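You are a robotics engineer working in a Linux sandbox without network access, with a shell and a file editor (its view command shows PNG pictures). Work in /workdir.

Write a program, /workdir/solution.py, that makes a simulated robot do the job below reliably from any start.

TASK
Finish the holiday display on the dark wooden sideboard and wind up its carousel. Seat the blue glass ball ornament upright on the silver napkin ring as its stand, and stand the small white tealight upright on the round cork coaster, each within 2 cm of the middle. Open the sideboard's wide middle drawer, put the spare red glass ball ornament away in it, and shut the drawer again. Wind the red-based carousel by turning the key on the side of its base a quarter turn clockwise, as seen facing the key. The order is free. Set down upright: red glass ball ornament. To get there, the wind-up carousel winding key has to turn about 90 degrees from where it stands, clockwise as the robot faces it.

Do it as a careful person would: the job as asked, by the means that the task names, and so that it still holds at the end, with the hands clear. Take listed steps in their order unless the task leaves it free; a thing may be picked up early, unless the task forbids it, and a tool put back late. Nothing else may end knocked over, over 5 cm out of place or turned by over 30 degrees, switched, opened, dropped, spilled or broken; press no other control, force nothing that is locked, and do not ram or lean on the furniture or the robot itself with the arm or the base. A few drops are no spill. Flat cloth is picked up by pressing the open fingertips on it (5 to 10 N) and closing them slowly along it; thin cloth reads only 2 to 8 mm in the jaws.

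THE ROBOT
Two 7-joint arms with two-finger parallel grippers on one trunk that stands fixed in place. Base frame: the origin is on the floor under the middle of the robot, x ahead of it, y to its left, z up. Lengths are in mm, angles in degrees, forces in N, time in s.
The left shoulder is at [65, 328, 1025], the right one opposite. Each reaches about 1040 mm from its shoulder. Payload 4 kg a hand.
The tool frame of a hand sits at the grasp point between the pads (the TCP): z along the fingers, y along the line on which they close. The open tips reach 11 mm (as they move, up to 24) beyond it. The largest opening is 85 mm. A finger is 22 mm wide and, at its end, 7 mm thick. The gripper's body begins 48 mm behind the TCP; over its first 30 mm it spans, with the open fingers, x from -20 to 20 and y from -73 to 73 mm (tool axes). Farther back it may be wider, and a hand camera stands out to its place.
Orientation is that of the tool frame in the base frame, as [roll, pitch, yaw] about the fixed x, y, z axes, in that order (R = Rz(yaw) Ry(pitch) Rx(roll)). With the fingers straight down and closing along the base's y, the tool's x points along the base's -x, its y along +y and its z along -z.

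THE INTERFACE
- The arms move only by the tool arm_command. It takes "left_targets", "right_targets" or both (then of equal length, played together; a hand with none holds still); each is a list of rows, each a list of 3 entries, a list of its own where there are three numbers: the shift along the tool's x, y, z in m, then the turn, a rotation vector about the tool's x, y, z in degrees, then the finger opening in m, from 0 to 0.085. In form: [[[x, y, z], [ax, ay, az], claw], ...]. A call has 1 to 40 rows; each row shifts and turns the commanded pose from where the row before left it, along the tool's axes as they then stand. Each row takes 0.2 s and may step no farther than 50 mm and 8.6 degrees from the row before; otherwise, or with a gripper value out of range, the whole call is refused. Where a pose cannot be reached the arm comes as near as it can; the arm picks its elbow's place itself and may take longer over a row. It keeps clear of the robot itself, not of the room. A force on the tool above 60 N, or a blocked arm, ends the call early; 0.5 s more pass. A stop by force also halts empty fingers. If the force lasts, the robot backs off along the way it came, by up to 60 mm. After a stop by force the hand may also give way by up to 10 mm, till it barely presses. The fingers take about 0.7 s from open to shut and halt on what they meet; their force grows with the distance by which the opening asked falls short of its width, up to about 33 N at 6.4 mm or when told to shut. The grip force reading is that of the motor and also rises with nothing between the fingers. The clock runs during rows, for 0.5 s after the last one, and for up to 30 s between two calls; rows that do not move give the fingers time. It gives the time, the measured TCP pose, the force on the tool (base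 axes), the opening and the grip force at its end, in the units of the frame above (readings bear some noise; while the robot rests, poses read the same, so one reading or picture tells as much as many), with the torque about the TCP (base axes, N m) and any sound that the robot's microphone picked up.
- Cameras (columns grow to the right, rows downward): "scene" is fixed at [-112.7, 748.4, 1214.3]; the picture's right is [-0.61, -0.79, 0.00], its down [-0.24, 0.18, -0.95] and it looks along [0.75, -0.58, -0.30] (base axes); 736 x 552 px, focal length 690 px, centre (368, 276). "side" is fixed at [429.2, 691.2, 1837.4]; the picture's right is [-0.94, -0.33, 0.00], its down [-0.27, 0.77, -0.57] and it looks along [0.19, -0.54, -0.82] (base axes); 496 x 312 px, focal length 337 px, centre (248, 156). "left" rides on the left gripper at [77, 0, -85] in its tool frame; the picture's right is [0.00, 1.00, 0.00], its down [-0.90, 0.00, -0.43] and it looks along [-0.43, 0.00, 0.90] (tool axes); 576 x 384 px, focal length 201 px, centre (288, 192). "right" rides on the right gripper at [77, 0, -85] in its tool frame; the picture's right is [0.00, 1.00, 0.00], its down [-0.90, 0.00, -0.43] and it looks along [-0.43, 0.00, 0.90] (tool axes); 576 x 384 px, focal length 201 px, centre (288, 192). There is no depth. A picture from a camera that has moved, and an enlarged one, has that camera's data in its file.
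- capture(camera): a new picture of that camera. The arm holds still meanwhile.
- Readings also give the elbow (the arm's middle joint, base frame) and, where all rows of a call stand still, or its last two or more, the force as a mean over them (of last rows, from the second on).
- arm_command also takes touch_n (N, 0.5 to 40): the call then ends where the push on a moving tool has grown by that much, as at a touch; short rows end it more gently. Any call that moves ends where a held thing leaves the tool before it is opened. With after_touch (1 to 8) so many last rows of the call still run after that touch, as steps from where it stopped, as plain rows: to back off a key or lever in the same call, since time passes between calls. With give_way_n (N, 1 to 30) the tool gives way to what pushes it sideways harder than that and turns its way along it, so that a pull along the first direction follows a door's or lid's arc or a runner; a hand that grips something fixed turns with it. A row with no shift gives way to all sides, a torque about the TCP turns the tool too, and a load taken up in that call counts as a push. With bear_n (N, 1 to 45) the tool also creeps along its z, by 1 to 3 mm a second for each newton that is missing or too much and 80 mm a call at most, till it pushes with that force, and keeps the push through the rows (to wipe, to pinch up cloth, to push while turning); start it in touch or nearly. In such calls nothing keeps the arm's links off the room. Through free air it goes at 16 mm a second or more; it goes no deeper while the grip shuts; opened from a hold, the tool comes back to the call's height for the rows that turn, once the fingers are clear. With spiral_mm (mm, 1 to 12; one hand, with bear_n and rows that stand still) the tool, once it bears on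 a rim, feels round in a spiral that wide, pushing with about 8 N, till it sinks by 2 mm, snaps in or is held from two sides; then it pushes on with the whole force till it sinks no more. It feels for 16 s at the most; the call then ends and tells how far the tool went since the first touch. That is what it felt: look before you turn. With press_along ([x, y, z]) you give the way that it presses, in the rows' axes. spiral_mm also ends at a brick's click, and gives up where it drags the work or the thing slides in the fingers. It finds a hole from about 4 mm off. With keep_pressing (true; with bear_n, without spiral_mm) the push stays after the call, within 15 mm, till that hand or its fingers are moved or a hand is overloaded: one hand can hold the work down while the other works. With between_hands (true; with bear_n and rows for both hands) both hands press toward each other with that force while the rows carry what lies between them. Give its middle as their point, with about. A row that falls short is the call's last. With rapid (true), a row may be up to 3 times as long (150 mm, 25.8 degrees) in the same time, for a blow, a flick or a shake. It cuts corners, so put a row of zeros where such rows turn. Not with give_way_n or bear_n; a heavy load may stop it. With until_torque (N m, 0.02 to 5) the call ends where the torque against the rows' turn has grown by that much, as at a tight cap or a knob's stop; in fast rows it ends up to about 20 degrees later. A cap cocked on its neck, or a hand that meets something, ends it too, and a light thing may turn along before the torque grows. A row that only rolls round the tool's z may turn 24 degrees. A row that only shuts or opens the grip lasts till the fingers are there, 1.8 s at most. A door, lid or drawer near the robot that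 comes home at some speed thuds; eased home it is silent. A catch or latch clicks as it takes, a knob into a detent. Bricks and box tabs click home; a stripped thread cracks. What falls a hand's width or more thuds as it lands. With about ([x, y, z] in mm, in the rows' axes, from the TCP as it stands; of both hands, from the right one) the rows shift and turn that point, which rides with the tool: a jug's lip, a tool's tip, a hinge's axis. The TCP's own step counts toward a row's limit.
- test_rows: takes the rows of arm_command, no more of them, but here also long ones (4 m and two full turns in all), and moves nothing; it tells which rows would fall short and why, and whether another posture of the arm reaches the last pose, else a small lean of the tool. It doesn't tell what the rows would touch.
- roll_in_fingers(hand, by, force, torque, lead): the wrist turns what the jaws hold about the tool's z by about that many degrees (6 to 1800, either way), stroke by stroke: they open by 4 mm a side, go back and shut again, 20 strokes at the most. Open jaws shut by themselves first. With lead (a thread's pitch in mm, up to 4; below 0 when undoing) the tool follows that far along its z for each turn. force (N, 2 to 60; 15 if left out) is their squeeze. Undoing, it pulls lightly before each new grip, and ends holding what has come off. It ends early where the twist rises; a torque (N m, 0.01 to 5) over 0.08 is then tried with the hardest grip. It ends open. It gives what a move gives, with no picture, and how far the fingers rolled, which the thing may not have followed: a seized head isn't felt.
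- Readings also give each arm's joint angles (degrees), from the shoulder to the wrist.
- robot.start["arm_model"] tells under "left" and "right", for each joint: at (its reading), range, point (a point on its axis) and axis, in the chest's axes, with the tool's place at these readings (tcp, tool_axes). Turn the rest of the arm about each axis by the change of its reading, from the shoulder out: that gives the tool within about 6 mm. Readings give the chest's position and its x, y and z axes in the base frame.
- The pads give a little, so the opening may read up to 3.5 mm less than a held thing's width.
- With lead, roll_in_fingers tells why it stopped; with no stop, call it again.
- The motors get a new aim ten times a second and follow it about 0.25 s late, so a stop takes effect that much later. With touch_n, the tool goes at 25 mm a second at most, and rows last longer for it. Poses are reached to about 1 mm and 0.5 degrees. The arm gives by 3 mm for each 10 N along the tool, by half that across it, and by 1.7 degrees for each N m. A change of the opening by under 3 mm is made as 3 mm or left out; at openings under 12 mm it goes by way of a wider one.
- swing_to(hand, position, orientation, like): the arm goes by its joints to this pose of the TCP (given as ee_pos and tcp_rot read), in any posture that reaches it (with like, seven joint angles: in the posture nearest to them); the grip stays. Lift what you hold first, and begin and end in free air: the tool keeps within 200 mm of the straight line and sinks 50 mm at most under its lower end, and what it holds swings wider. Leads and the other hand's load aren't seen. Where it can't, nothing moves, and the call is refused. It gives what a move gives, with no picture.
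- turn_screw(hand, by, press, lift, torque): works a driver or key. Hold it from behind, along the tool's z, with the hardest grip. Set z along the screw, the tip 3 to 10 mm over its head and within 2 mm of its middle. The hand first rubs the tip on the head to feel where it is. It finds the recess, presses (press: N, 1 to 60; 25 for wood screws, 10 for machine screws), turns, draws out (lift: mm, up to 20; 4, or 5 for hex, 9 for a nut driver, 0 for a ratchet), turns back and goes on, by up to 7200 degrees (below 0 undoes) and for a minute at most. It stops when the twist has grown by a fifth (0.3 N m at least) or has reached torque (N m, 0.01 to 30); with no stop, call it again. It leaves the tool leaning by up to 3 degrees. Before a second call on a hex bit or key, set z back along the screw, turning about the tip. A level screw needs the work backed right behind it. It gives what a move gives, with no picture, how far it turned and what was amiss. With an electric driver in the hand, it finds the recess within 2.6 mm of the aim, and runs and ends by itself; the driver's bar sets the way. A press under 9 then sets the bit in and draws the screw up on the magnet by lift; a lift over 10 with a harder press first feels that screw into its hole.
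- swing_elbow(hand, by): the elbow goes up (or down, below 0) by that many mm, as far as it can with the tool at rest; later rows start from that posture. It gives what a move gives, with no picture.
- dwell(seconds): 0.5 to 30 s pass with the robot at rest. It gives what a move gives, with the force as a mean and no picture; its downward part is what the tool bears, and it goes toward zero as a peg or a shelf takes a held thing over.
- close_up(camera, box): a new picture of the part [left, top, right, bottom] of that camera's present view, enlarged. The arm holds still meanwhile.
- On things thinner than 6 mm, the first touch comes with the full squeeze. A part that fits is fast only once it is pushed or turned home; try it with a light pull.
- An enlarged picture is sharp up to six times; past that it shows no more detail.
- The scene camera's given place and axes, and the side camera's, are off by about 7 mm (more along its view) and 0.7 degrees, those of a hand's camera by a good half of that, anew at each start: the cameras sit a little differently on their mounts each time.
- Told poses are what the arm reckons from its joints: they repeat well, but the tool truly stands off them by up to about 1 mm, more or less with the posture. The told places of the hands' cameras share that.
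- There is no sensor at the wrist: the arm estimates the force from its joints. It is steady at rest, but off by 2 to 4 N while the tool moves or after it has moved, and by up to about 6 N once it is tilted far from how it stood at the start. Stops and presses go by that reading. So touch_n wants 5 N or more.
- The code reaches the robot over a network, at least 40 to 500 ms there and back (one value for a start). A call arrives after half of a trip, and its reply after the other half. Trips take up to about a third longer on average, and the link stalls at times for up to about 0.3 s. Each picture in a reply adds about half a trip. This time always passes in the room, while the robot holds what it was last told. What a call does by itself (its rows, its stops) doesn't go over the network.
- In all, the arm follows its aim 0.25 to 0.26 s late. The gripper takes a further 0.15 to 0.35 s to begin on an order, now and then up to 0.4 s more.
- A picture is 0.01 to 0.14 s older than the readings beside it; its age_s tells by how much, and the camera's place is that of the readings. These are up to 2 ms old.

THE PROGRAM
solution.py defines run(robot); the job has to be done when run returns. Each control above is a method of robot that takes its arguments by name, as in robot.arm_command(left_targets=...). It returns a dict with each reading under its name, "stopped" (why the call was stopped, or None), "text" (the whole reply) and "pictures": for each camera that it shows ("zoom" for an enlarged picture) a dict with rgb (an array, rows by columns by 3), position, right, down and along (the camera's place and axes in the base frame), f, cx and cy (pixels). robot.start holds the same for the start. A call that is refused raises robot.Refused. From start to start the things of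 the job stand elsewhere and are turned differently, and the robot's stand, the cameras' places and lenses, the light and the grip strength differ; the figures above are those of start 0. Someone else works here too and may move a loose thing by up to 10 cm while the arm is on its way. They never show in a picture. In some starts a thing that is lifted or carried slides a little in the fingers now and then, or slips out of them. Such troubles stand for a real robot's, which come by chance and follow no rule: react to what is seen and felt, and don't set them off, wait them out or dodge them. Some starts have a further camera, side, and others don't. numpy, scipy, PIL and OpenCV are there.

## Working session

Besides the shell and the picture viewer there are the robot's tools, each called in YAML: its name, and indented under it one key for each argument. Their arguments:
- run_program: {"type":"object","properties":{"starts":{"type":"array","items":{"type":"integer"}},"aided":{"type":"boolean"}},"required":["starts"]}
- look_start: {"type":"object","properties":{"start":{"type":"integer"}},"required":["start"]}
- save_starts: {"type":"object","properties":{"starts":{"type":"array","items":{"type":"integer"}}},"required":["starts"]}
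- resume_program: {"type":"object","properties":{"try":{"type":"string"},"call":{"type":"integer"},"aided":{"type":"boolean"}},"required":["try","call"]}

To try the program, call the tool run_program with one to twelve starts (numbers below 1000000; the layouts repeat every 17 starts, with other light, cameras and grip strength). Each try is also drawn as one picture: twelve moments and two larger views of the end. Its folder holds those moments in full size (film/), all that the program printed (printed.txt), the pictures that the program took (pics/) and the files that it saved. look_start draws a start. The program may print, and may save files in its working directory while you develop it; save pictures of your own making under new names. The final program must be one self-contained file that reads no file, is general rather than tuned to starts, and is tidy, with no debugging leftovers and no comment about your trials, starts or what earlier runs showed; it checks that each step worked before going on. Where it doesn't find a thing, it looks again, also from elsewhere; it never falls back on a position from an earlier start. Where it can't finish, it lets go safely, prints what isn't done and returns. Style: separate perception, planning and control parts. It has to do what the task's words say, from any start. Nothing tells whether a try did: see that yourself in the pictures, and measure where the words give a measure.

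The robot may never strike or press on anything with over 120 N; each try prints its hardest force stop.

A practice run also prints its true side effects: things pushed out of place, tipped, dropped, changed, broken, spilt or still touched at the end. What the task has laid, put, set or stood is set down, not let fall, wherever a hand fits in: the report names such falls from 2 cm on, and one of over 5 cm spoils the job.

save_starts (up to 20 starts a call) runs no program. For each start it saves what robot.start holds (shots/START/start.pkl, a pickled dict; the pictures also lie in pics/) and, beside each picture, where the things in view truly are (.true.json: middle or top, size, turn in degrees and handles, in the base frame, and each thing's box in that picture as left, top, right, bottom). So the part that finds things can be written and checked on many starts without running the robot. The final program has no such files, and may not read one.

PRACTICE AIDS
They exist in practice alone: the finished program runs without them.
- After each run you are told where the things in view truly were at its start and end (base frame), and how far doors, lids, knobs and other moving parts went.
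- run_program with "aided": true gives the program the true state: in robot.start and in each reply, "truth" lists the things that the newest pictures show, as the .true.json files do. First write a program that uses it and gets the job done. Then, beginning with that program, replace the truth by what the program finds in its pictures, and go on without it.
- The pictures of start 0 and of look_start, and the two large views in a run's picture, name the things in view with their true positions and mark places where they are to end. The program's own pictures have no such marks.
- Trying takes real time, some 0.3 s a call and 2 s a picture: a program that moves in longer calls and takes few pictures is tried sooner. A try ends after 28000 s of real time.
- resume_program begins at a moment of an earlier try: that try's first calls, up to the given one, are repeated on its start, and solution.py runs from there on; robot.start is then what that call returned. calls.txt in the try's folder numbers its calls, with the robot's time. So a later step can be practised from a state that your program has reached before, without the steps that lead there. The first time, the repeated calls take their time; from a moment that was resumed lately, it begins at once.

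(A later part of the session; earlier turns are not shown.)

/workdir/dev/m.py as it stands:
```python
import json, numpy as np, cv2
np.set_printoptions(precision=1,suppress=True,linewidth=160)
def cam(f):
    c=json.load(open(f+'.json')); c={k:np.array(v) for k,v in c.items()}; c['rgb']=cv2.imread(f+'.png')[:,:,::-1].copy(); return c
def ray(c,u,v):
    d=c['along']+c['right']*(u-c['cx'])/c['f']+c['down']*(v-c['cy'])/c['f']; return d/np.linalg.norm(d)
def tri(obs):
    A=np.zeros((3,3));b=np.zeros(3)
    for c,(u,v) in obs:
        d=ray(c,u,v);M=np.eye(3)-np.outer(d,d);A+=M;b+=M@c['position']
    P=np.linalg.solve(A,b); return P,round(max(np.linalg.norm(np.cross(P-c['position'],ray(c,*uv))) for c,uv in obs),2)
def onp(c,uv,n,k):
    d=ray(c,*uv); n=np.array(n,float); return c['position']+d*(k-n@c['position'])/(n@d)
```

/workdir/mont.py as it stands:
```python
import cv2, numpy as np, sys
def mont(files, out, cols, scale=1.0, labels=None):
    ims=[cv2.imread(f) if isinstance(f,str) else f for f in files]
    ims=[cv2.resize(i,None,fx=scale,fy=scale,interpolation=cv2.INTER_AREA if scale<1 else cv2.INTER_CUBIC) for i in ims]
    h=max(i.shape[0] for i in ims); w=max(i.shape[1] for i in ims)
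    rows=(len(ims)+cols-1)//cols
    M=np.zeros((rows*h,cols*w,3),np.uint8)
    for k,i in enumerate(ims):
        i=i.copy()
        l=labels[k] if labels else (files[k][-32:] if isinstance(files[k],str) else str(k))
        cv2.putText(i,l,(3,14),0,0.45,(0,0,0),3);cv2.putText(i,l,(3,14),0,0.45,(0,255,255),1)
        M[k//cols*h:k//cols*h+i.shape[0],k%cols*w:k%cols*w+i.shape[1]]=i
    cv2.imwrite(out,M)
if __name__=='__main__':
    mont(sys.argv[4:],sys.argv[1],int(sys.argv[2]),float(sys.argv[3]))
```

View /workdir/tmp/a.png

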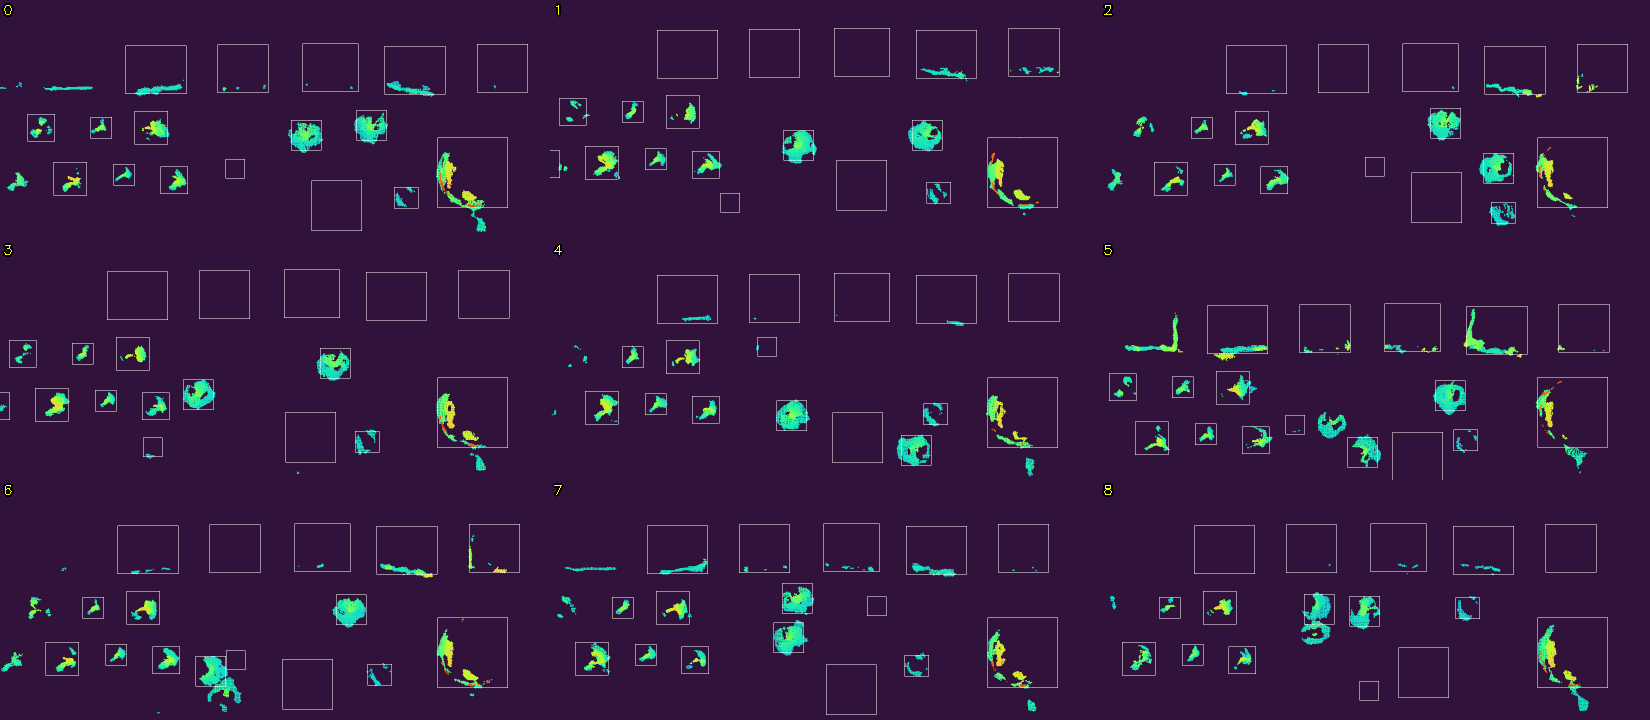

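```bash
cd /workdir && ls -la . src dev runs && wc -l src/* dev/* && cat src/00_head.py src/10_view.py
```

```text
.:
total 52
drwxr-xr-x  9 agent agent 4096 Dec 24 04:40 .
drwxr-xr-x 22 root  root  4096 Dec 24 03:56 ..
drwxr-xr-x  2 agent agent 4096 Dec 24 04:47 dev
-rw-r--r--  1 agent agent  840 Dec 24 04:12 mont.py
drwxr-xr-x  2 agent agent 4096 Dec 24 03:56 pics
drwxr-xr-x 14 agent agent 4096 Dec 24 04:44 runs
drwxr-xr-x 42 agent agent 4096 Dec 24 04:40 shots
-rw-r--r--  1 agent agent 6832 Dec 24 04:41 solution.py
drwxr-xr-x  2 agent agent 4096 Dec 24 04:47 src
drwxr-xr-x  3 agent agent 4096 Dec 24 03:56 start0
-rw-r--r--  1 agent agent  679 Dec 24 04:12 summ.py
drwxr-xr-x  2 agent agent 4096 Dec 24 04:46 tmp

dev:
total 60
drwxr-xr-x 2 agent agent 4096 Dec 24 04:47 .
drwxr-xr-x 9 agent agent 4096 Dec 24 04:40 ..
-rw-r--r-- 1 agent agent 1521 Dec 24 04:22 iktest.py
-rw-r--r-- 1 agent agent 1923 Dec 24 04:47 ld.py
-rw-r--r-- 1 agent agent  726 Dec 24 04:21 m.py
-rw-r--r-- 1 agent agent  283 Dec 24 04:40 t_board.py
-rw-r--r-- 1 agent agent  499 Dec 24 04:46 t_cal.py
-rw-r--r-- 1 agent agent 2227 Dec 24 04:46 t_cal2.py
-rw-r--r-- 1 agent agent 1879 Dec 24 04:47 t_det.py
-rw-r--r-- 1 agent agent 1190 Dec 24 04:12 x1.py
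-rw-r--r-- 1 agent agent 1706 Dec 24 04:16 x2.py
-rw-r--r-- 1 agent agent 2179 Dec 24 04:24 x3.py
-rw-r--r-- 1 agent agent 1865 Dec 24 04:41 x4.py
-rw-r--r-- 1 agent agent 4967 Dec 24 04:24 xlib.py

runs:
total 56
drwxr-xr-x 14 agent agent 4096 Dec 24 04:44 .
drwxr-xr-x  9 agent agent 4096 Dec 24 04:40 ..
drwxr-xr-x  4 agent agent 4096 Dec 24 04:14 002_start0
drwxr-xr-x  4 agent agent 4096 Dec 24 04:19 003_start0
drwxr-xr-x  4 agent agent 4096 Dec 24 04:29 004_start0
drwxr-xr-x  4 agent agent 4096 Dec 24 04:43 006_start10
drwxr-xr-x  4 agent agent 4096 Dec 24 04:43 006_start11
drwxr-xr-x  4 agent agent 4096 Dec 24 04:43 006_start13
drwxr-xr-x  4 agent agent 4096 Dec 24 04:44 006_start2
drwxr-xr-x  4 agent agent 4096 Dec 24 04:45 006_start3
drwxr-xr-x  4 agent agent 4096 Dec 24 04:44 006_start4
drwxr-xr-x  4 agent agent 4096 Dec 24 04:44 006_start5
drwxr-xr-x  4 agent agent 4096 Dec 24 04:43 006_start8
drwxr-xr-x  4 agent agent 4096 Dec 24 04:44 006_start9

src:
total 32
drwxr-xr-x 2 agent agent 4096 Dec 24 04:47 .
drwxr-xr-x 9 agent agent 4096 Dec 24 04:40 ..
-rw-r--r-- 1 agent agent 4003 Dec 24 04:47 00_head.py
-rw-r--r-- 1 agent agent 5434 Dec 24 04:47 10_view.py
-rw-r--r-- 1 agent agent 3857 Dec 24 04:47 12_fit.py
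-rw-r--r-- 1 agent agent 4183 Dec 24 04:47 14_things.py
  126 src/00_head.py
  123 src/10_view.py
   81 src/12_fit.py
   87 src/14_things.py
   28 dev/iktest.py
   35 dev/ld.py
   13 dev/m.py
    5 dev/t_board.py
    8 dev/t_cal.py
   33 dev/t_cal2.py
   31 dev/t_det.py
   25 dev/x1.py
   36 dev/x2.py
   55 dev/x3.py
   30 dev/x4.py
   84 dev/xlib.py
  800 total
"""Finish the holiday display on the sideboard and wind up its carousel.

The parts below are: what is known of the things, perception, planning, control and the job.
Lengths are in mm, angles in degrees, and places in the base frame unless they are said to be
local. The local frame is the sideboard's: its origin is on the floor under the middle of the
top's front edge, x goes into the sideboard, y to the left and z up.
"""
import itertools
from dataclasses import dataclass, replace

import cv2
import numpy as np
from scipy import ndimage, optimize
from scipy.spatial.transform import Rotation

# ======================================================================================
# Shapes and sizes
# ======================================================================================

UP = np.array([0.0, 0.0, 1.0])

TOP = 860.0                      # height of the sideboard's top
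HALF_LENGTH, DEPTH = 650.0, 480.0
MAT_EDGE = 50.0                  # the snow mat begins this far behind the front edge
FRONT = 15.0                     # the drawer fronts stand this far behind it
PLATE_DEPTH = 21.5
PLATES = np.array([[PLATE_DEPTH, y, z] for y, z in
                   [(0, 763), (436, 763), (-436, 763), (436, 601), (-436, 601)]])
PULL = np.array([0.0, 0.0, 754.0])   # middle of the bar of the shut drawer's pull


@dataclass(frozen=True)
class Kind:
    """A loose thing. Its place is that of the middle of its rims, `level` above its foot."""
    name: str
    radius: float
    height: float
    level: float
    rims: tuple
    colour: str
    ball: bool = False


RED = Kind("red ornament", 30.0, 65.0, 26.5, (28.7,), "red", ball=True)
BLUE = Kind("blue ornament", 30.0, 65.0, 26.5, (28.7,), "blue", ball=True)
TEALIGHT = Kind("tealight", 19.0, 17.0, 15.0, (18.8,), "white")
RING = Kind("napkin ring", 24.0, 28.0, 28.0, (18.5, 22.3), "grey")
COASTER = Kind("coaster", 50.0, 6.0, 6.0, (49.6,), "cork")
KINDS = (RED, BLUE, COASTER, RING, TEALIGHT)


def unit(v):
    v = np.asarray(v, float)
    return v / np.linalg.norm(v, axis=-1, keepdims=True)


def turn(axis, degrees):
    return cv2.Rodrigues(np.asarray(axis, float) * np.radians(degrees))[0]


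def flat_distance(a, b):
    return np.linalg.norm((np.asarray(a) - np.asarray(b))[..., :2], axis=-1)


def at_height(point, z):
    return np.array([point[0], point[1], z], float)


def span(reach, step):
    n = int(round(reach / step))
    return np.arange(-n, n + 1) * step


def lattice(*axes):
    return np.stack(np.meshgrid(*axes, indexing="ij"), axis=-1).astype(float)


@dataclass
class Sideboard:
    origin: np.ndarray
    yaw: float

    @property
    def axes(self):
        return turn(UP, self.yaw)

    def base(self, local):
        return np.asarray(local, float) @ self.axes.T + self.origin

    def local(self, base):
        return (np.asarray(base, float) - self.origin) @ self.axes


@dataclass
class Pose:
    """Place p and axes R (as columns) of a hand's tool frame."""
    p: np.ndarray
    R: np.ndarray

    def apply(self, points):
        return np.asarray(points, float) @ self.R.T + self.p

    def inverse(self, points):
        return (np.asarray(points, float) - self.p) @ self.R

    def shifted(self, by):
        return Pose(self.p + by, self.R)

    def backed(self, by):
        return self.shifted(-by * self.R[:, 2])

    def at_height(self, z):
        return Pose(at_height(self.p, z), self.R)

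    def rotation_to(self, other):
        return Rotation.from_matrix(self.R.T @ other.R).as_rotvec(degrees=True)

    def steps_to(self, other, shift, angle):
        """Evenly spaced poses on the straight way to another, that one included."""
        rotation = self.rotation_to(other)
        count = int(np.ceil(max(np.linalg.norm(other.p - self.p) / shift,
                                np.linalg.norm(rotation) / angle, 1e-9)))
        return [Pose(self.p + share * (other.p - self.p), self.R @ turn(rotation, share))
                for share in np.arange(1, count + 1) / count]


# ======================================================================================
# Perception
# ======================================================================================

class View:
    """A picture together with the camera that took it."""

    def __init__(self, picture):
        self.rgb = np.ascontiguousarray(picture["rgb"])
        self.position = np.array(picture["position"], float)
        self.axes = np.column_stack([unit(picture[k]) for k in ("right", "down", "along")])
        self.f = float(picture["f"])
        self.centre = np.array([picture["cx"], picture["cy"]], float)
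        self.hidden = np.zeros(self.rgb.shape[:2], np.uint8)
        self._edges = {}

    def project(self, points):
        d = (np.asarray(points, float) - self.position) @ self.axes
        return self.centre + self.f * d[..., :2] / np.maximum(d[..., 2:], 1e-3)

    def rays(self, pixels):
        d = (np.asarray(pixels, float) - self.centre) / self.f
        return unit(d @ self.axes[:, :2].T + self.axes[:, 2])

    def on_level(self, pixels, z):
        d = self.rays(pixels)
        return self.position + d * (z - self.position[2]) / d[..., 2:]

    def read(self, image, points):
        return sample(image, self.project(points))

    def sees(self, points):
        return self.read(1 - self.hidden.astype(np.float32), points) > 0.99

    def scale(self, point):
        """Pixels per mm at a point."""
        return self.f / max((point - self.position) @ self.axes[:, 2], 1.0)

    def edges(self, blur):
        """Edge strength from 0 to 1, as a vector at twice the angle of the edge."""
        blur = round(float(blur), 1)
        if blur not in self._edges:
            image = np.log(cv2.GaussianBlur(self.rgb.astype(np.float32), (0, 0), blur) + 25)
            dx, dy = (cv2.Sobel(image, cv2.CV_32F, k, 1 - k, scale=blur / 8) for k in (1, 0))
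            xx, yy, xy = (dx * dx).mean(2), (dy * dy).mean(2), (dx * dy).mean(2)
            size = np.sqrt(xx + yy) + 1e-9
            self._edges[blur] = np.dstack([yy - xx, -2 * xy]) / (size * (size + 0.025))[..., None]
        return self._edges[blur]

    def agreement(self, pixels, directions, blur):
        """How well the picture shows an edge of the given direction at each pixel place."""
        edge = sample(self.edges(blur), pixels)
        x, y = directions[..., 0], directions[..., 1]
        return (edge[..., 0] * (x * x - y * y) + edge[..., 1] * 2 * x * y) / (x * x + y * y + 1e-12)

    def trace(self, outline):
        """Pixel places and directions of an outline's short strokes."""
        ends = self.project(outline)
        return ends[..., 0, :], ends[..., 1, :] - ends[..., 0, :]

    def match(self, outline, blur):
        return self.agreement(*self.trace(outline), blur).mean(axis=-1)

    def colour(self, name):
        """How well each pixel fits a named colour, from 0 to 1."""
        hue, reach, (pale, rich), (dark, bright) = COLOURS[name]
        image = cv2.GaussianBlur(self.rgb.astype(np.float32) / 255, (0, 0), 0.7)
        h, s, v = cv2.split(cv2.cvtColor(image, cv2.COLOR_RGB2HSV))
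        off = np.abs((h - hue + 180) % 360 - 180)
        return ramp(off, reach + 4, reach - 2) * ramp(s, pale, rich) * ramp(v, dark, bright)


# hue, its reach, and the ranges over which saturation and brightness come to count
COLOURS = {
    "brass": (50, 12, (0.22, 0.40), (0.15, 0.30)),
    "red": (357, 14, (0.50, 0.65), (0.10, 0.20)),
    "blue": (213, 16, (0.55, 0.70), (0.08, 0.16)),
    "cork": (32, 12, (0.15, 0.28), (0.35, 0.50)),
    "white": (0, 190, (0.42, 0.32), (0.35, 0.50)),
    "grey": (0, 190, (0.55, 0.42), (0.00, 0.01)),
}


def ramp(x, zero, one):
    return np.clip((x - zero) / (one - zero), 0, 1)


def sample(image, pixels):
    """Values of an image at any array of pixel places; zero outside of it."""
    flat = np.clip(pixels.reshape(-1, 2) - 0.5, -9, 9999).astype(np.float32)
    count = len(flat)
    flat = np.pad(flat, ((0, -count % 1024), (0, 0))).reshape(-1, 1024, 2)
    values = cv2.remap(image, flat, None, cv2.INTER_LINEAR)
    return values.reshape((-1,) + image.shape[2:])[:count].reshape(pixels.shape[:-1] + image.shape[2:])


def find_sideboard(views):
    """Rough pose of the sideboard, from its five brass plates on dark wood, and its score."""
    cell, reach = 8.0, 2000.0
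    floor = lattice(span(reach, cell), span(reach, cell), [0.0])[:, :, 0]
    brass = [cv2.GaussianBlur(cv2.dilate(v.colour("brass"), np.ones((5, 5))), (0, 0), v.f / 110)
             for v in views]
    levels = {z: sum(np.sqrt(v.read(b, floor + z * UP)) for v, b in zip(views, brass))
              for z in set(PLATES[:, 2])}

    def brass_at(origins, offset):
        cells = (origins + offset)[..., 1::-1] / cell + reach / cell + 0.5
        return sample(levels[round(offset[2])], cells)

    origins = lattice(np.arange(200, 1200, cell), span(1000, cell), [0.0]).reshape(-1, 3)
    best = (0.0, None)
    for yaw in span(80, 1.0):
        axes = turn(UP, yaw)
        score = 0
        for plate in PLATES @ axes.T:
            beside = [brass_at(origins, plate + side * axes[:, 1]) for side in (-110, 110)]
            score = score + np.maximum(brass_at(origins, plate) - np.maximum(*beside), 0)
        k = np.argmax(score * (origins @ axes[:, 0] > 350))
        if score[k] > best[0]:
            best = (score[k], Sideboard(origins[k], yaw))
    return best[1], best[0] / len(PLATES)
```

```bash
cd /workdir && cat src/12_fit.py src/14_things.py
```

```text
# An outline is an array of short strokes, each a pair of points.

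def strokes(points, directions):
    return np.stack([points, points + 0.1 * unit(directions)], axis=-2)


def polyline(corners, spacing):
    parts = []
    for a, b in itertools.pairwise(np.asarray(corners, float)):
        count = max(2, int(np.linalg.norm(b - a) / spacing))
        shares = (np.arange(count)[:, None] + 0.5) / count
        parts.append(strokes(a + shares * (b - a), b - a))
    return np.concatenate(parts)


def circle(radius, normal=UP, count=36):
    normal = unit(normal)
    first = unit(np.cross(normal, np.eye(3)[np.argmin(np.abs(normal))]))
    angles = np.linspace(0, 2 * np.pi, count, endpoint=False)[:, None]
    spokes = np.cos(angles) * first + np.sin(angles) * np.cross(normal, first)
    return strokes(radius * spokes, np.cross(normal, spokes))


def match_at(view, outline, places, step):
    """How well an outline matches at each of many places that lie a step apart."""
    flat = places.reshape(-1, 3)
    blur = np.clip(0.45 * step * view.scale(flat.mean(axis=0)), 1.0, 4.0)
    scores = [view.match(outline + part[:, None, None], blur)
              for part in np.array_split(flat, 1 + len(flat) // 2000)]
    return np.concatenate(scores).reshape(places.shape[:-1])


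def snap(views, model, start, spread, reaches=(4.0, 2.5, 1.5)):
    """Fit the parameters of model(parameters) -> outline to the nearest edges in the pictures.

    Each parameter is expected within about `spread` of its start. Gives them and the match.
    """
    start = np.asarray(start, float)
    found = start
    for reach in reaches:
        pulls = []
        for view in views:
            pixels, directions = view.trace(model(found))
            normals = unit(directions[:, ::-1] * [1, -1] + 1e-12)
            probes = pixels[:, None] + span(reach, 0.1)[:, None] * normals[:, None]
            fits = view.agreement(probes, directions[:, None], 1.1)
            nearest = probes[np.arange(len(probes)), fits.argmax(axis=1)]
            pulls.append((view, nearest, normals * ramp(fits.max(axis=1), 0.1, 0.6)[:, None]))

        def misfit(parameters):
            points = model(parameters)[:, 0]
            gaps = [np.sum((v.project(points) - aim) * normal, axis=1) for v, aim, normal in pulls]
            return np.concatenate(gaps + [0.4 * (parameters - start) / spread])

        found = optimize.least_squares(misfit, found, loss="soft_l1", f_scale=0.5, max_nfev=15).x
    return found, float(np.mean([view.match(model(found), 1.1) for view in views]))


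def pad_outline(gap):
    """Edges of the two open finger pads that a hand's own camera sees, in the tool frame."""
    inner, face, outer = gap / 2 + np.array([0.0, 1.3, 6.5])
    root, nose, tip = -26.3, 8.1, 11.25
    lines = [[(11, face, root), (11, face, tip - 4)], [(11, outer, root), (11, outer, tip - 4)],
             [(11, face, root), (11, outer, root)], [(11, inner, nose), (11, outer, nose)],
             [(-11, inner, root), (-11, inner, tip - 4)], [(-7, inner, tip), (7, inner, tip)]]
    return np.concatenate([polyline(np.array(line) * [1, side, 1], 1.0)
                           for line in lines for side in (1, -1)])


def find_mount_error(view, pose, gap):
    """Shift and turn (tool axes) of a hand's camera from its told place, and the match."""
    pads, eye = pad_outline(gap), pose.inverse(view.position)
    sparse = pose.apply(pads[::4])
    shifts = lattice(*[span(13, 1.0)] * 3).reshape(-1, 3)
    scores = [view.match(sparse - (part @ pose.R.T)[:, None, None], 2.0)
              for part in np.array_split(shifts, 10)]
    rough = shifts[np.argmax(np.concatenate(scores))]
    return snap([view], lambda e: pose.apply((pads - eye - e[:3]) @ turn(e[3:], 1) + eye),
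                np.r_[rough, 0, 0, 0], np.r_[5, 5, 5, 0.1, 0.1, 0.1], reaches=(3.0, 2.0, 1.5))


@dataclass
class Sighting:
    place: np.ndarray
    score: float


def rim_outline(kind, toward_eye, count):
    if kind.ball:
        radius = kind.rims[0]
        return circle(radius / np.sqrt(1 - radius ** 2 / (toward_eye @ toward_eye)), toward_eye, count)
    return np.concatenate([circle(radius, UP, count) for radius in kind.rims])


def looks_like(view, kind, places):
    """How well the colour and shade around each place fit a thing, from 0 to 1."""
    def around(image, shares):
        spots = np.concatenate([circle(share * kind.radius, UP, 10)[:, 0] for share in shares])
        return view.read(image, places[..., None, :] + spots)

    colour = view.colour(kind.colour)
    fit = ramp(around(colour, (0.4, 0.7)).mean(axis=-1), 0.25, 0.65)
    if kind in (RING, TEALIGHT):
        grey = view.rgb.mean(axis=2, dtype=np.float32) + 10
        inside = around(grey, (0.25, 0.55))
        outside = around(grey, (1.3, 1.7))
        if kind is TEALIGHT:
            ratio = np.quantile(inside, 0.2, axis=-1) / (np.quantile(outside, 0.2, axis=-1) + 1)
            return fit * ramp(ratio, 0.95, 1.15)
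        ratio = np.quantile(inside, 0.3, axis=-1) / (around(grey, (0.85, 1.5)).max(axis=-1) + 1)
        return fit * ramp(ratio, 0.8, 0.6)
    return fit * ramp(around(colour, (1.5, 1.7)).mean(axis=-1), 1.3, 0.3)


def sight(view, kind, near, reach):
    """Exact place of a thing that is within `reach` of a place, at that place's height."""
    step = max(0.6, reach / 10)
    places = near + lattice(span(reach, step), span(reach, step), [0]).reshape(-1, 3)
    scores = match_at(view, rim_outline(kind, view.position - near, 36), places, step)
    rough = places[scores.argmax()]
    outline = rim_outline(kind, view.position - rough, 72)
    flat, score = snap([view], lambda xy: outline + at_height(xy, near[2]), rough[:2], 3.0)
    place = at_height(flat, near[2])
    return Sighting(place, score * float(looks_like(view, kind, place)))


def search(view, kind, places, step, most=3):
    """The likeliest sightings of a thing among a grid of places, the best first."""
    likely = looks_like(view, kind, places[::2, ::2]) * view.sees(places[::2, ::2])
    scores = np.kron(likely, np.ones((2, 2)))[:places.shape[0], :places.shape[1]]
    if kind.ball:
        scores = ndimage.gaussian_filter(scores, 8 / step)
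    elif scores.any():
        worth = scores > 0
        scores[worth] *= match_at(view, rim_outline(kind, UP, 24), places[worth], step)
    peaks = (scores > 0.15) & (scores == ndimage.maximum_filter(scores, int(2 * kind.radius / step)))
    best = places[peaks][np.argsort(-scores[peaks])[:most]]
    found = [sight(view, kind, place, 9.0 if kind.ball else 3.0) for place in best]
    return sorted(found, key=lambda sighting: -sighting.score)


def find_standing_points(first, second):
    """Points on whatever stands on the top, by matching two pictures taken a little apart."""
    def box(image):
        return cv2.blur(image, (7, 7))

    rows, columns = first.rgb.shape[:2]
    pixels = lattice(np.arange(rows) + 0.5, np.arange(columns) + 0.5)[..., ::-1]
    rays = first.rays(pixels)
    drop = (rays / np.minimum(rays[..., 2:], -0.05)).astype(np.float32)
    one, two = (cv2.GaussianBlur(np.log(v.rgb.mean(axis=2, dtype=np.float32) + 25), (0, 0), 0.7)
                for v in (first, second))
    variance = box(one * one) - box(one) ** 2
    levels = np.arange(TOP - 12, TOP + 200, 4.0)
    likeness = []
    for z in levels:
        seen = second.read(two, first.position + drop * (z - first.position[2]))
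        both = box(one * seen) - box(one) * box(seen)
        likeness.append(box(2 * both / (variance + box(seen * seen) - box(seen) ** 2 + 2e-4)))
    likeness = np.array(likeness)
    best, height = likeness.max(axis=0), levels[likeness.argmax(axis=0)]
    rival = np.where(np.abs(levels[:, None, None] - height) > 20, likeness, -1).max(axis=0)
    points = first.position + drop * (height - first.position[2])[..., None]
    sure = (best > 0.8) & (1 - best < 0.5 * (1 - rival)) & (height > TOP + 18)
    sure &= first.sees(points) & second.sees(points)
    return points[ndimage.binary_erosion(sure, np.ones((5, 5)))]
```

```bash
cd /workdir && cat dev/xlib.py dev/ld.py dev/iktest.py
```

```text
import numpy as np, cv2, pickle, time
from scipy.spatial.transform import Rotation as Rot
def unit(v):
    v=np.asarray(v,float); return v/np.linalg.norm(v)
def frame(z,x):
    z=unit(z); x=np.asarray(x,float); x=unit(x-z*(x@z)); return np.column_stack([x,np.cross(z,x),z])
class Arm:
    def __init__(s,robot,side):
        s.r=robot; s.side=side; s.last=robot.start; s.gap=min(85,robot.start[side+'_finger_gap'])
    def pose(s):
        return np.array(s.last[s.side+'_ee_pos']), Rot.from_euler('xyz',s.last[s.side+'_tcp_rot'],degrees=True).as_matrix()
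    def rows(s,way,step=40,turn=8):
        p,R=s.pose(); out=[]
        for q,Q in way:
            q=np.asarray(q,float)
            if Q is None: Q=R
            rv=Rot.from_matrix(R.T@Q).as_rotvec(degrees=True)
            n=int(max(1,np.ceil(np.linalg.norm(q-p)/step),np.ceil(np.linalg.norm(rv)/turn)))
            d=(q-p)/n; dR=Rot.from_rotvec(rv/n,degrees=True).as_matrix()
            for i in range(n):
                out.append([(R.T@d/1000).tolist(),(rv/n).tolist(),s.gap/1000]); R=R@dR
            p=q
        return out
    def send(s,rows,**k):
        for i in range(0,len(rows),40):
            s.last=s.r.arm_command(**{s.side+'_targets':rows[i:i+40]},**k)
            if s.last['stopped']: break
        s.show()
        return s.last
    def show(s,tag=''):
        l=s.last; h=s.side
        print(tag,h,'t',l['time'],l[h+'_ee_pos'],l[h+'_tcp_rot'],'F',l[h+'_wrist_force'],'gap',l[h+'_finger_gap'],l[h+'_finger_force'],'q',[round(x) for x in l[h+'_joint angles']],'stop',l['stopped'], {k:v for k,v in l.items() if not k.startswith(('left_','right_','chest','time','text','truth','pictures','stopped')) and 'joints allow' not in k})
    def go(s,p,R=None,step=40,turn=8,**k): return s.send(s.rows([(p,R)],step,turn),**k)
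    def grip(s,g):
        s.gap=g; return s.send([[[0,0,0],[0,0,0],g/1000]])
def truth(rep):
    t=rep['truth']
    if isinstance(t,dict): t=t['things']
    return {x['name']:x for x in t}
class Kin:
    def __init__(s,start,side):
        m=start['arm_model'][side]; c=np.array(start['chest position']); A=np.array(start['chest axes']).T
        s.at=np.array(m['at']); s.lim=np.array(m['range'])
        s.pt=np.array(m['point'])@A.T+c; s.ax=np.array([unit(a) for a in m['axis']])@A.T
        s.tcp=A@np.array(m['tcp'])+c; s.R=A@np.array(m['tool_axes']).T
        s.tcp,s.R,s.pt,s.ax=s.fk(np.zeros(7)); s.at=np.zeros(7)
        s.sign=np.sign(s.ax.sum(1))
        s.S=np.array([s.pt[0][0],s.pt[0][1],s.pt[1][2]]); s.a=s.pt[3][2]-s.pt[1][2]; s.b=s.pt[5][2]-s.pt[3][2]; s.c=s.tcp[2]-s.pt[5][2]
    def fk(s,q):
        R=np.eye(3); t=np.zeros(3); P=[];A=[]
        for p,a,d in zip(s.pt,s.ax,np.radians(np.asarray(q)-s.at)):
            P.append(R@p+t); A.append(R@a)
            Q=cv2.Rodrigues(a*d)[0]; t=R@(p-Q@p)+t; R=R@Q
        return R@s.tcp+t,R@s.R,np.array(P),np.array(A)
    def ik(s,p,R,swivel=0.0):
        W=np.asarray(p)-s.c*R[:,2]; d=np.linalg.norm(W-s.S); n=(W-s.S)/d
        if not abs(s.a-s.b)<d<s.a+s.b: return []
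        up=unit(np.array([0,0,1.])-n*n[2]); up=Rot.from_rotvec(n*swivel,degrees=True).apply(up)
        h=(s.a**2-s.b**2+d*d)/(2*d); E=s.S+n*h+up*np.sqrt(s.a**2-h*h)
        z=unit(E-s.S); f=unit(W-E); y=unit(np.cross(z,f)); U=np.column_stack([np.cross(y,z),y,z]); F=np.column_stack([np.cross(y,f),y,f])
        q4=np.degrees(np.arccos(z@f))
        a=Rot.from_matrix(U).as_euler('ZYZ',degrees=True); b=Rot.from_matrix(F.T@R@s.R.T).as_euler('ZYZ',degrees=True)
        fl=lambda e:[e,np.array([e[0]+180,-e[1],e[2]+180])]
        out=[(np.r_[x,q4,w]*s.sign+180)%360-180 for x in fl(a) for w in fl(b)]
        return sorted(out,key=lambda q:np.sum(q[[0,2,4,6]]**2))
def hand(yaw,pitch,roll=0):
    "pitch from vertical, camera on top"
    return Rot.from_euler('ZYZ',[yaw,180-pitch,180+roll],degrees=True).as_matrix()
def swing(a,p,R,swivel=0,pick=0):
    k=Kin(a.r.start,a.side); q=k.ik(p,R,swivel)[pick]
    a.last=a.r.swing_to(hand=a.side,position=[float(x) for x in p],orientation=Rot.from_matrix(R).as_euler('xyz',degrees=True).tolist(),like=q.tolist())
    print('want',q.round(0)); a.show('swing')
def cam_now(a):
    s=a.r.start; p0=np.array(s[a.side+'_ee_pos']); R0=Rot.from_euler('xyz',s[a.side+'_tcp_rot'],degrees=True).as_matrix(); c=s['pictures'][a.side]
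    p,R=a.pose(); D=R@R0.T
    return dict(position=p+D@(c['position']-p0),right=D@c['right'],down=D@c['down'],along=D@c['along'],f=c['f'],cx=c['cx'],cy=c['cy'])
def proj(c,P):
    d=np.asarray(P,float)-c['position']; z=d@np.asarray(c['along'])
    return np.stack([c['cx']+c['f']*(d@np.asarray(c['right']))/z,c['cy']+c['f']*(d@np.asarray(c['down']))/z],-1),z
def zoom(a,P,rad,cam=None):
    c=cam_now(a) if cam is None else a.r.start['pictures'][cam]
    (u,v),z=proj(c,P); h=min(c['cy'],c['f']*rad/z); w=h*c['cx']/c['cy']
    u=np.clip(u,w,2*c['cx']-w); v=np.clip(v,h,2*c['cy']-h)
    return a.r.close_up(camera=cam or a.side,box=[float(x) for x in(u-w,v-h,u+w,v+h)])
import glob, json, pickle, sys, time, os
sys.path.insert(0,'/workdir')
exec(''.join(open(f).read() for f in sorted(glob.glob('/workdir/src/*.py'))))
from mont import mont
np.set_printoptions(precision=1,suppress=True,linewidth=170)
def shot(i):
    s=pickle.load(open(f'shots/{i}/start.pkl','rb')); T={}
    for j in (i%17,i):
      for f in glob.glob(f'shots/{j}/pics/*.true.json'):
        for t in json.load(open(f))['things']: T[t['name']]=t
    return s,T
def true_board(T):
    d=T['lowboy middle drawer']; return Sideboard(at_height(d['handles'][0],0),np.degrees(np.arctan2(-d['axis'][1],-d['axis'][0])))
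SHOTS=sorted(int(os.path.basename(d)) for d in glob.glob('shots/*'))
def pic(f):
    f=f.replace('.png','');c=json.load(open(f+'.json')); c['rgb']=cv2.imread(f+'.png')[:,:,::-1].copy(); return c
def dataset():
    for d in sorted(glob.glob('runs/006_*'),key=lambda d:int(d.split('start')[1])):
        J=json.load(open(d+'/log.json')); fs=sorted(glob.glob(d+'/pics/*.png')); fs=[f for f in fs if '/000_' not in f]
        for e,f in zip(J['log'],fs): e['file']=f
        yield int(d.split('start')[1]),J['seen'],J['log']
def draw(view,outl,im=None,col=(0,255,0)):
    if im is None: im=view.rgb[:,:,::-1].copy()
    for p in view.project(outl[:,0] if outl.ndim==3 else outl):
        if np.abs(p).max()<5000: cv2.circle(im,tuple(((p-.5)*16).round().astype(int).tolist()),12,col,-1,cv2.LINE_AA,4)
    return im
def calibrated():
    for i,S,L in dataset():
        for e in L:
            v=View(pic(e['file'])); P=Pose(*map(np.array,e['pose']))
            if e['tag']=='fingers': x,sc=find_mount_error(v,P,e['gap'])
            v.position+=P.R@x[:3]; v.axes=P.R@turn(x[3:],1)@P.R.T@v.axes; e['view']=v; e['P']=P
            if 'wide' in e['tag']: v.hidden[222:]=1
        yield i,S,L
NAMES={RED:'red glass ornament',BLUE:'blue glass ornament',TEALIGHT:'tealight',RING:'sterling napkin ring',COASTER:'coaster'}
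import sys,re; sys.path.insert(0,'dev')
from xlib import *
from m import *
s=pickle.load(open('shots/0/start.pkl','rb'))
K={h:Kin(s,h) for h in('left','right')}
def track(k,q,p1,R1,w=np.ones(7)):
    q=np.array(q,float); p0,R0=k.fk(q)[:2]; rv=Rot.from_matrix(R0.T@R1).as_rotvec(); n=30
    for i in range(1,n+1):
        p=p0+(p1-p0)*i/n; R=R0@Rot.from_rotvec(rv*i/n).as_matrix()
        for it in range(3):
            a,B,P,A=k.fk(q); e=np.r_[(p-a)/1000,Rot.from_matrix(R@B.T).as_rotvec()]
            J=np.vstack([np.cross(A,a-P).T/1000,A.T])*w
            q+=np.degrees(w*(J.T@np.linalg.solve(J@J.T+1e-5*np.eye(6),e)))
    return q
for run in('002','003'):
  last={h:s[h+'_joint angles'] for h in K}
  for l in open(f'runs/{run}_start0/printed.txt'):
    m=re.match(r'(swing)? (left|right) t \S+ (\[.*?\]) (\[.*?\]).* q (\[.*?\])',l)
    if not m: continue
    h=m[2]; q=np.array(eval(m[5]))
    if not m[1] and np.abs(q-last[h]).max()>2 and not(run=='002' and h=='left'):
        print(h,q,track(K[h],last[h],np.array(eval(m[3])),Rot.from_euler('xyz',eval(m[4]),degrees=True).as_matrix())-q, K[h].fk(q)[2][3])
    last[h]=q
D='runs/003_start0/pics/'
z=cam(D+'007_right'); print('wall',[onp(z,uv,[0,0,1],0) for uv in[(367,110),(366,200),(360,210),(335,112)]])
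z=cam('shots/15/pics/000_left'); print('platform',[onp(z,uv,[0,0,1],740) for uv in[(228,64),(20,64)]])
z=cam(D+'017_left'); z2=cam('shots/0/pics/000_scene');
for x in(1100,1130,1160,1190): print('sill',onp(z,(300,22),[1,0,0],x),onp(z2,(200,178),[1,0,0],x))
```

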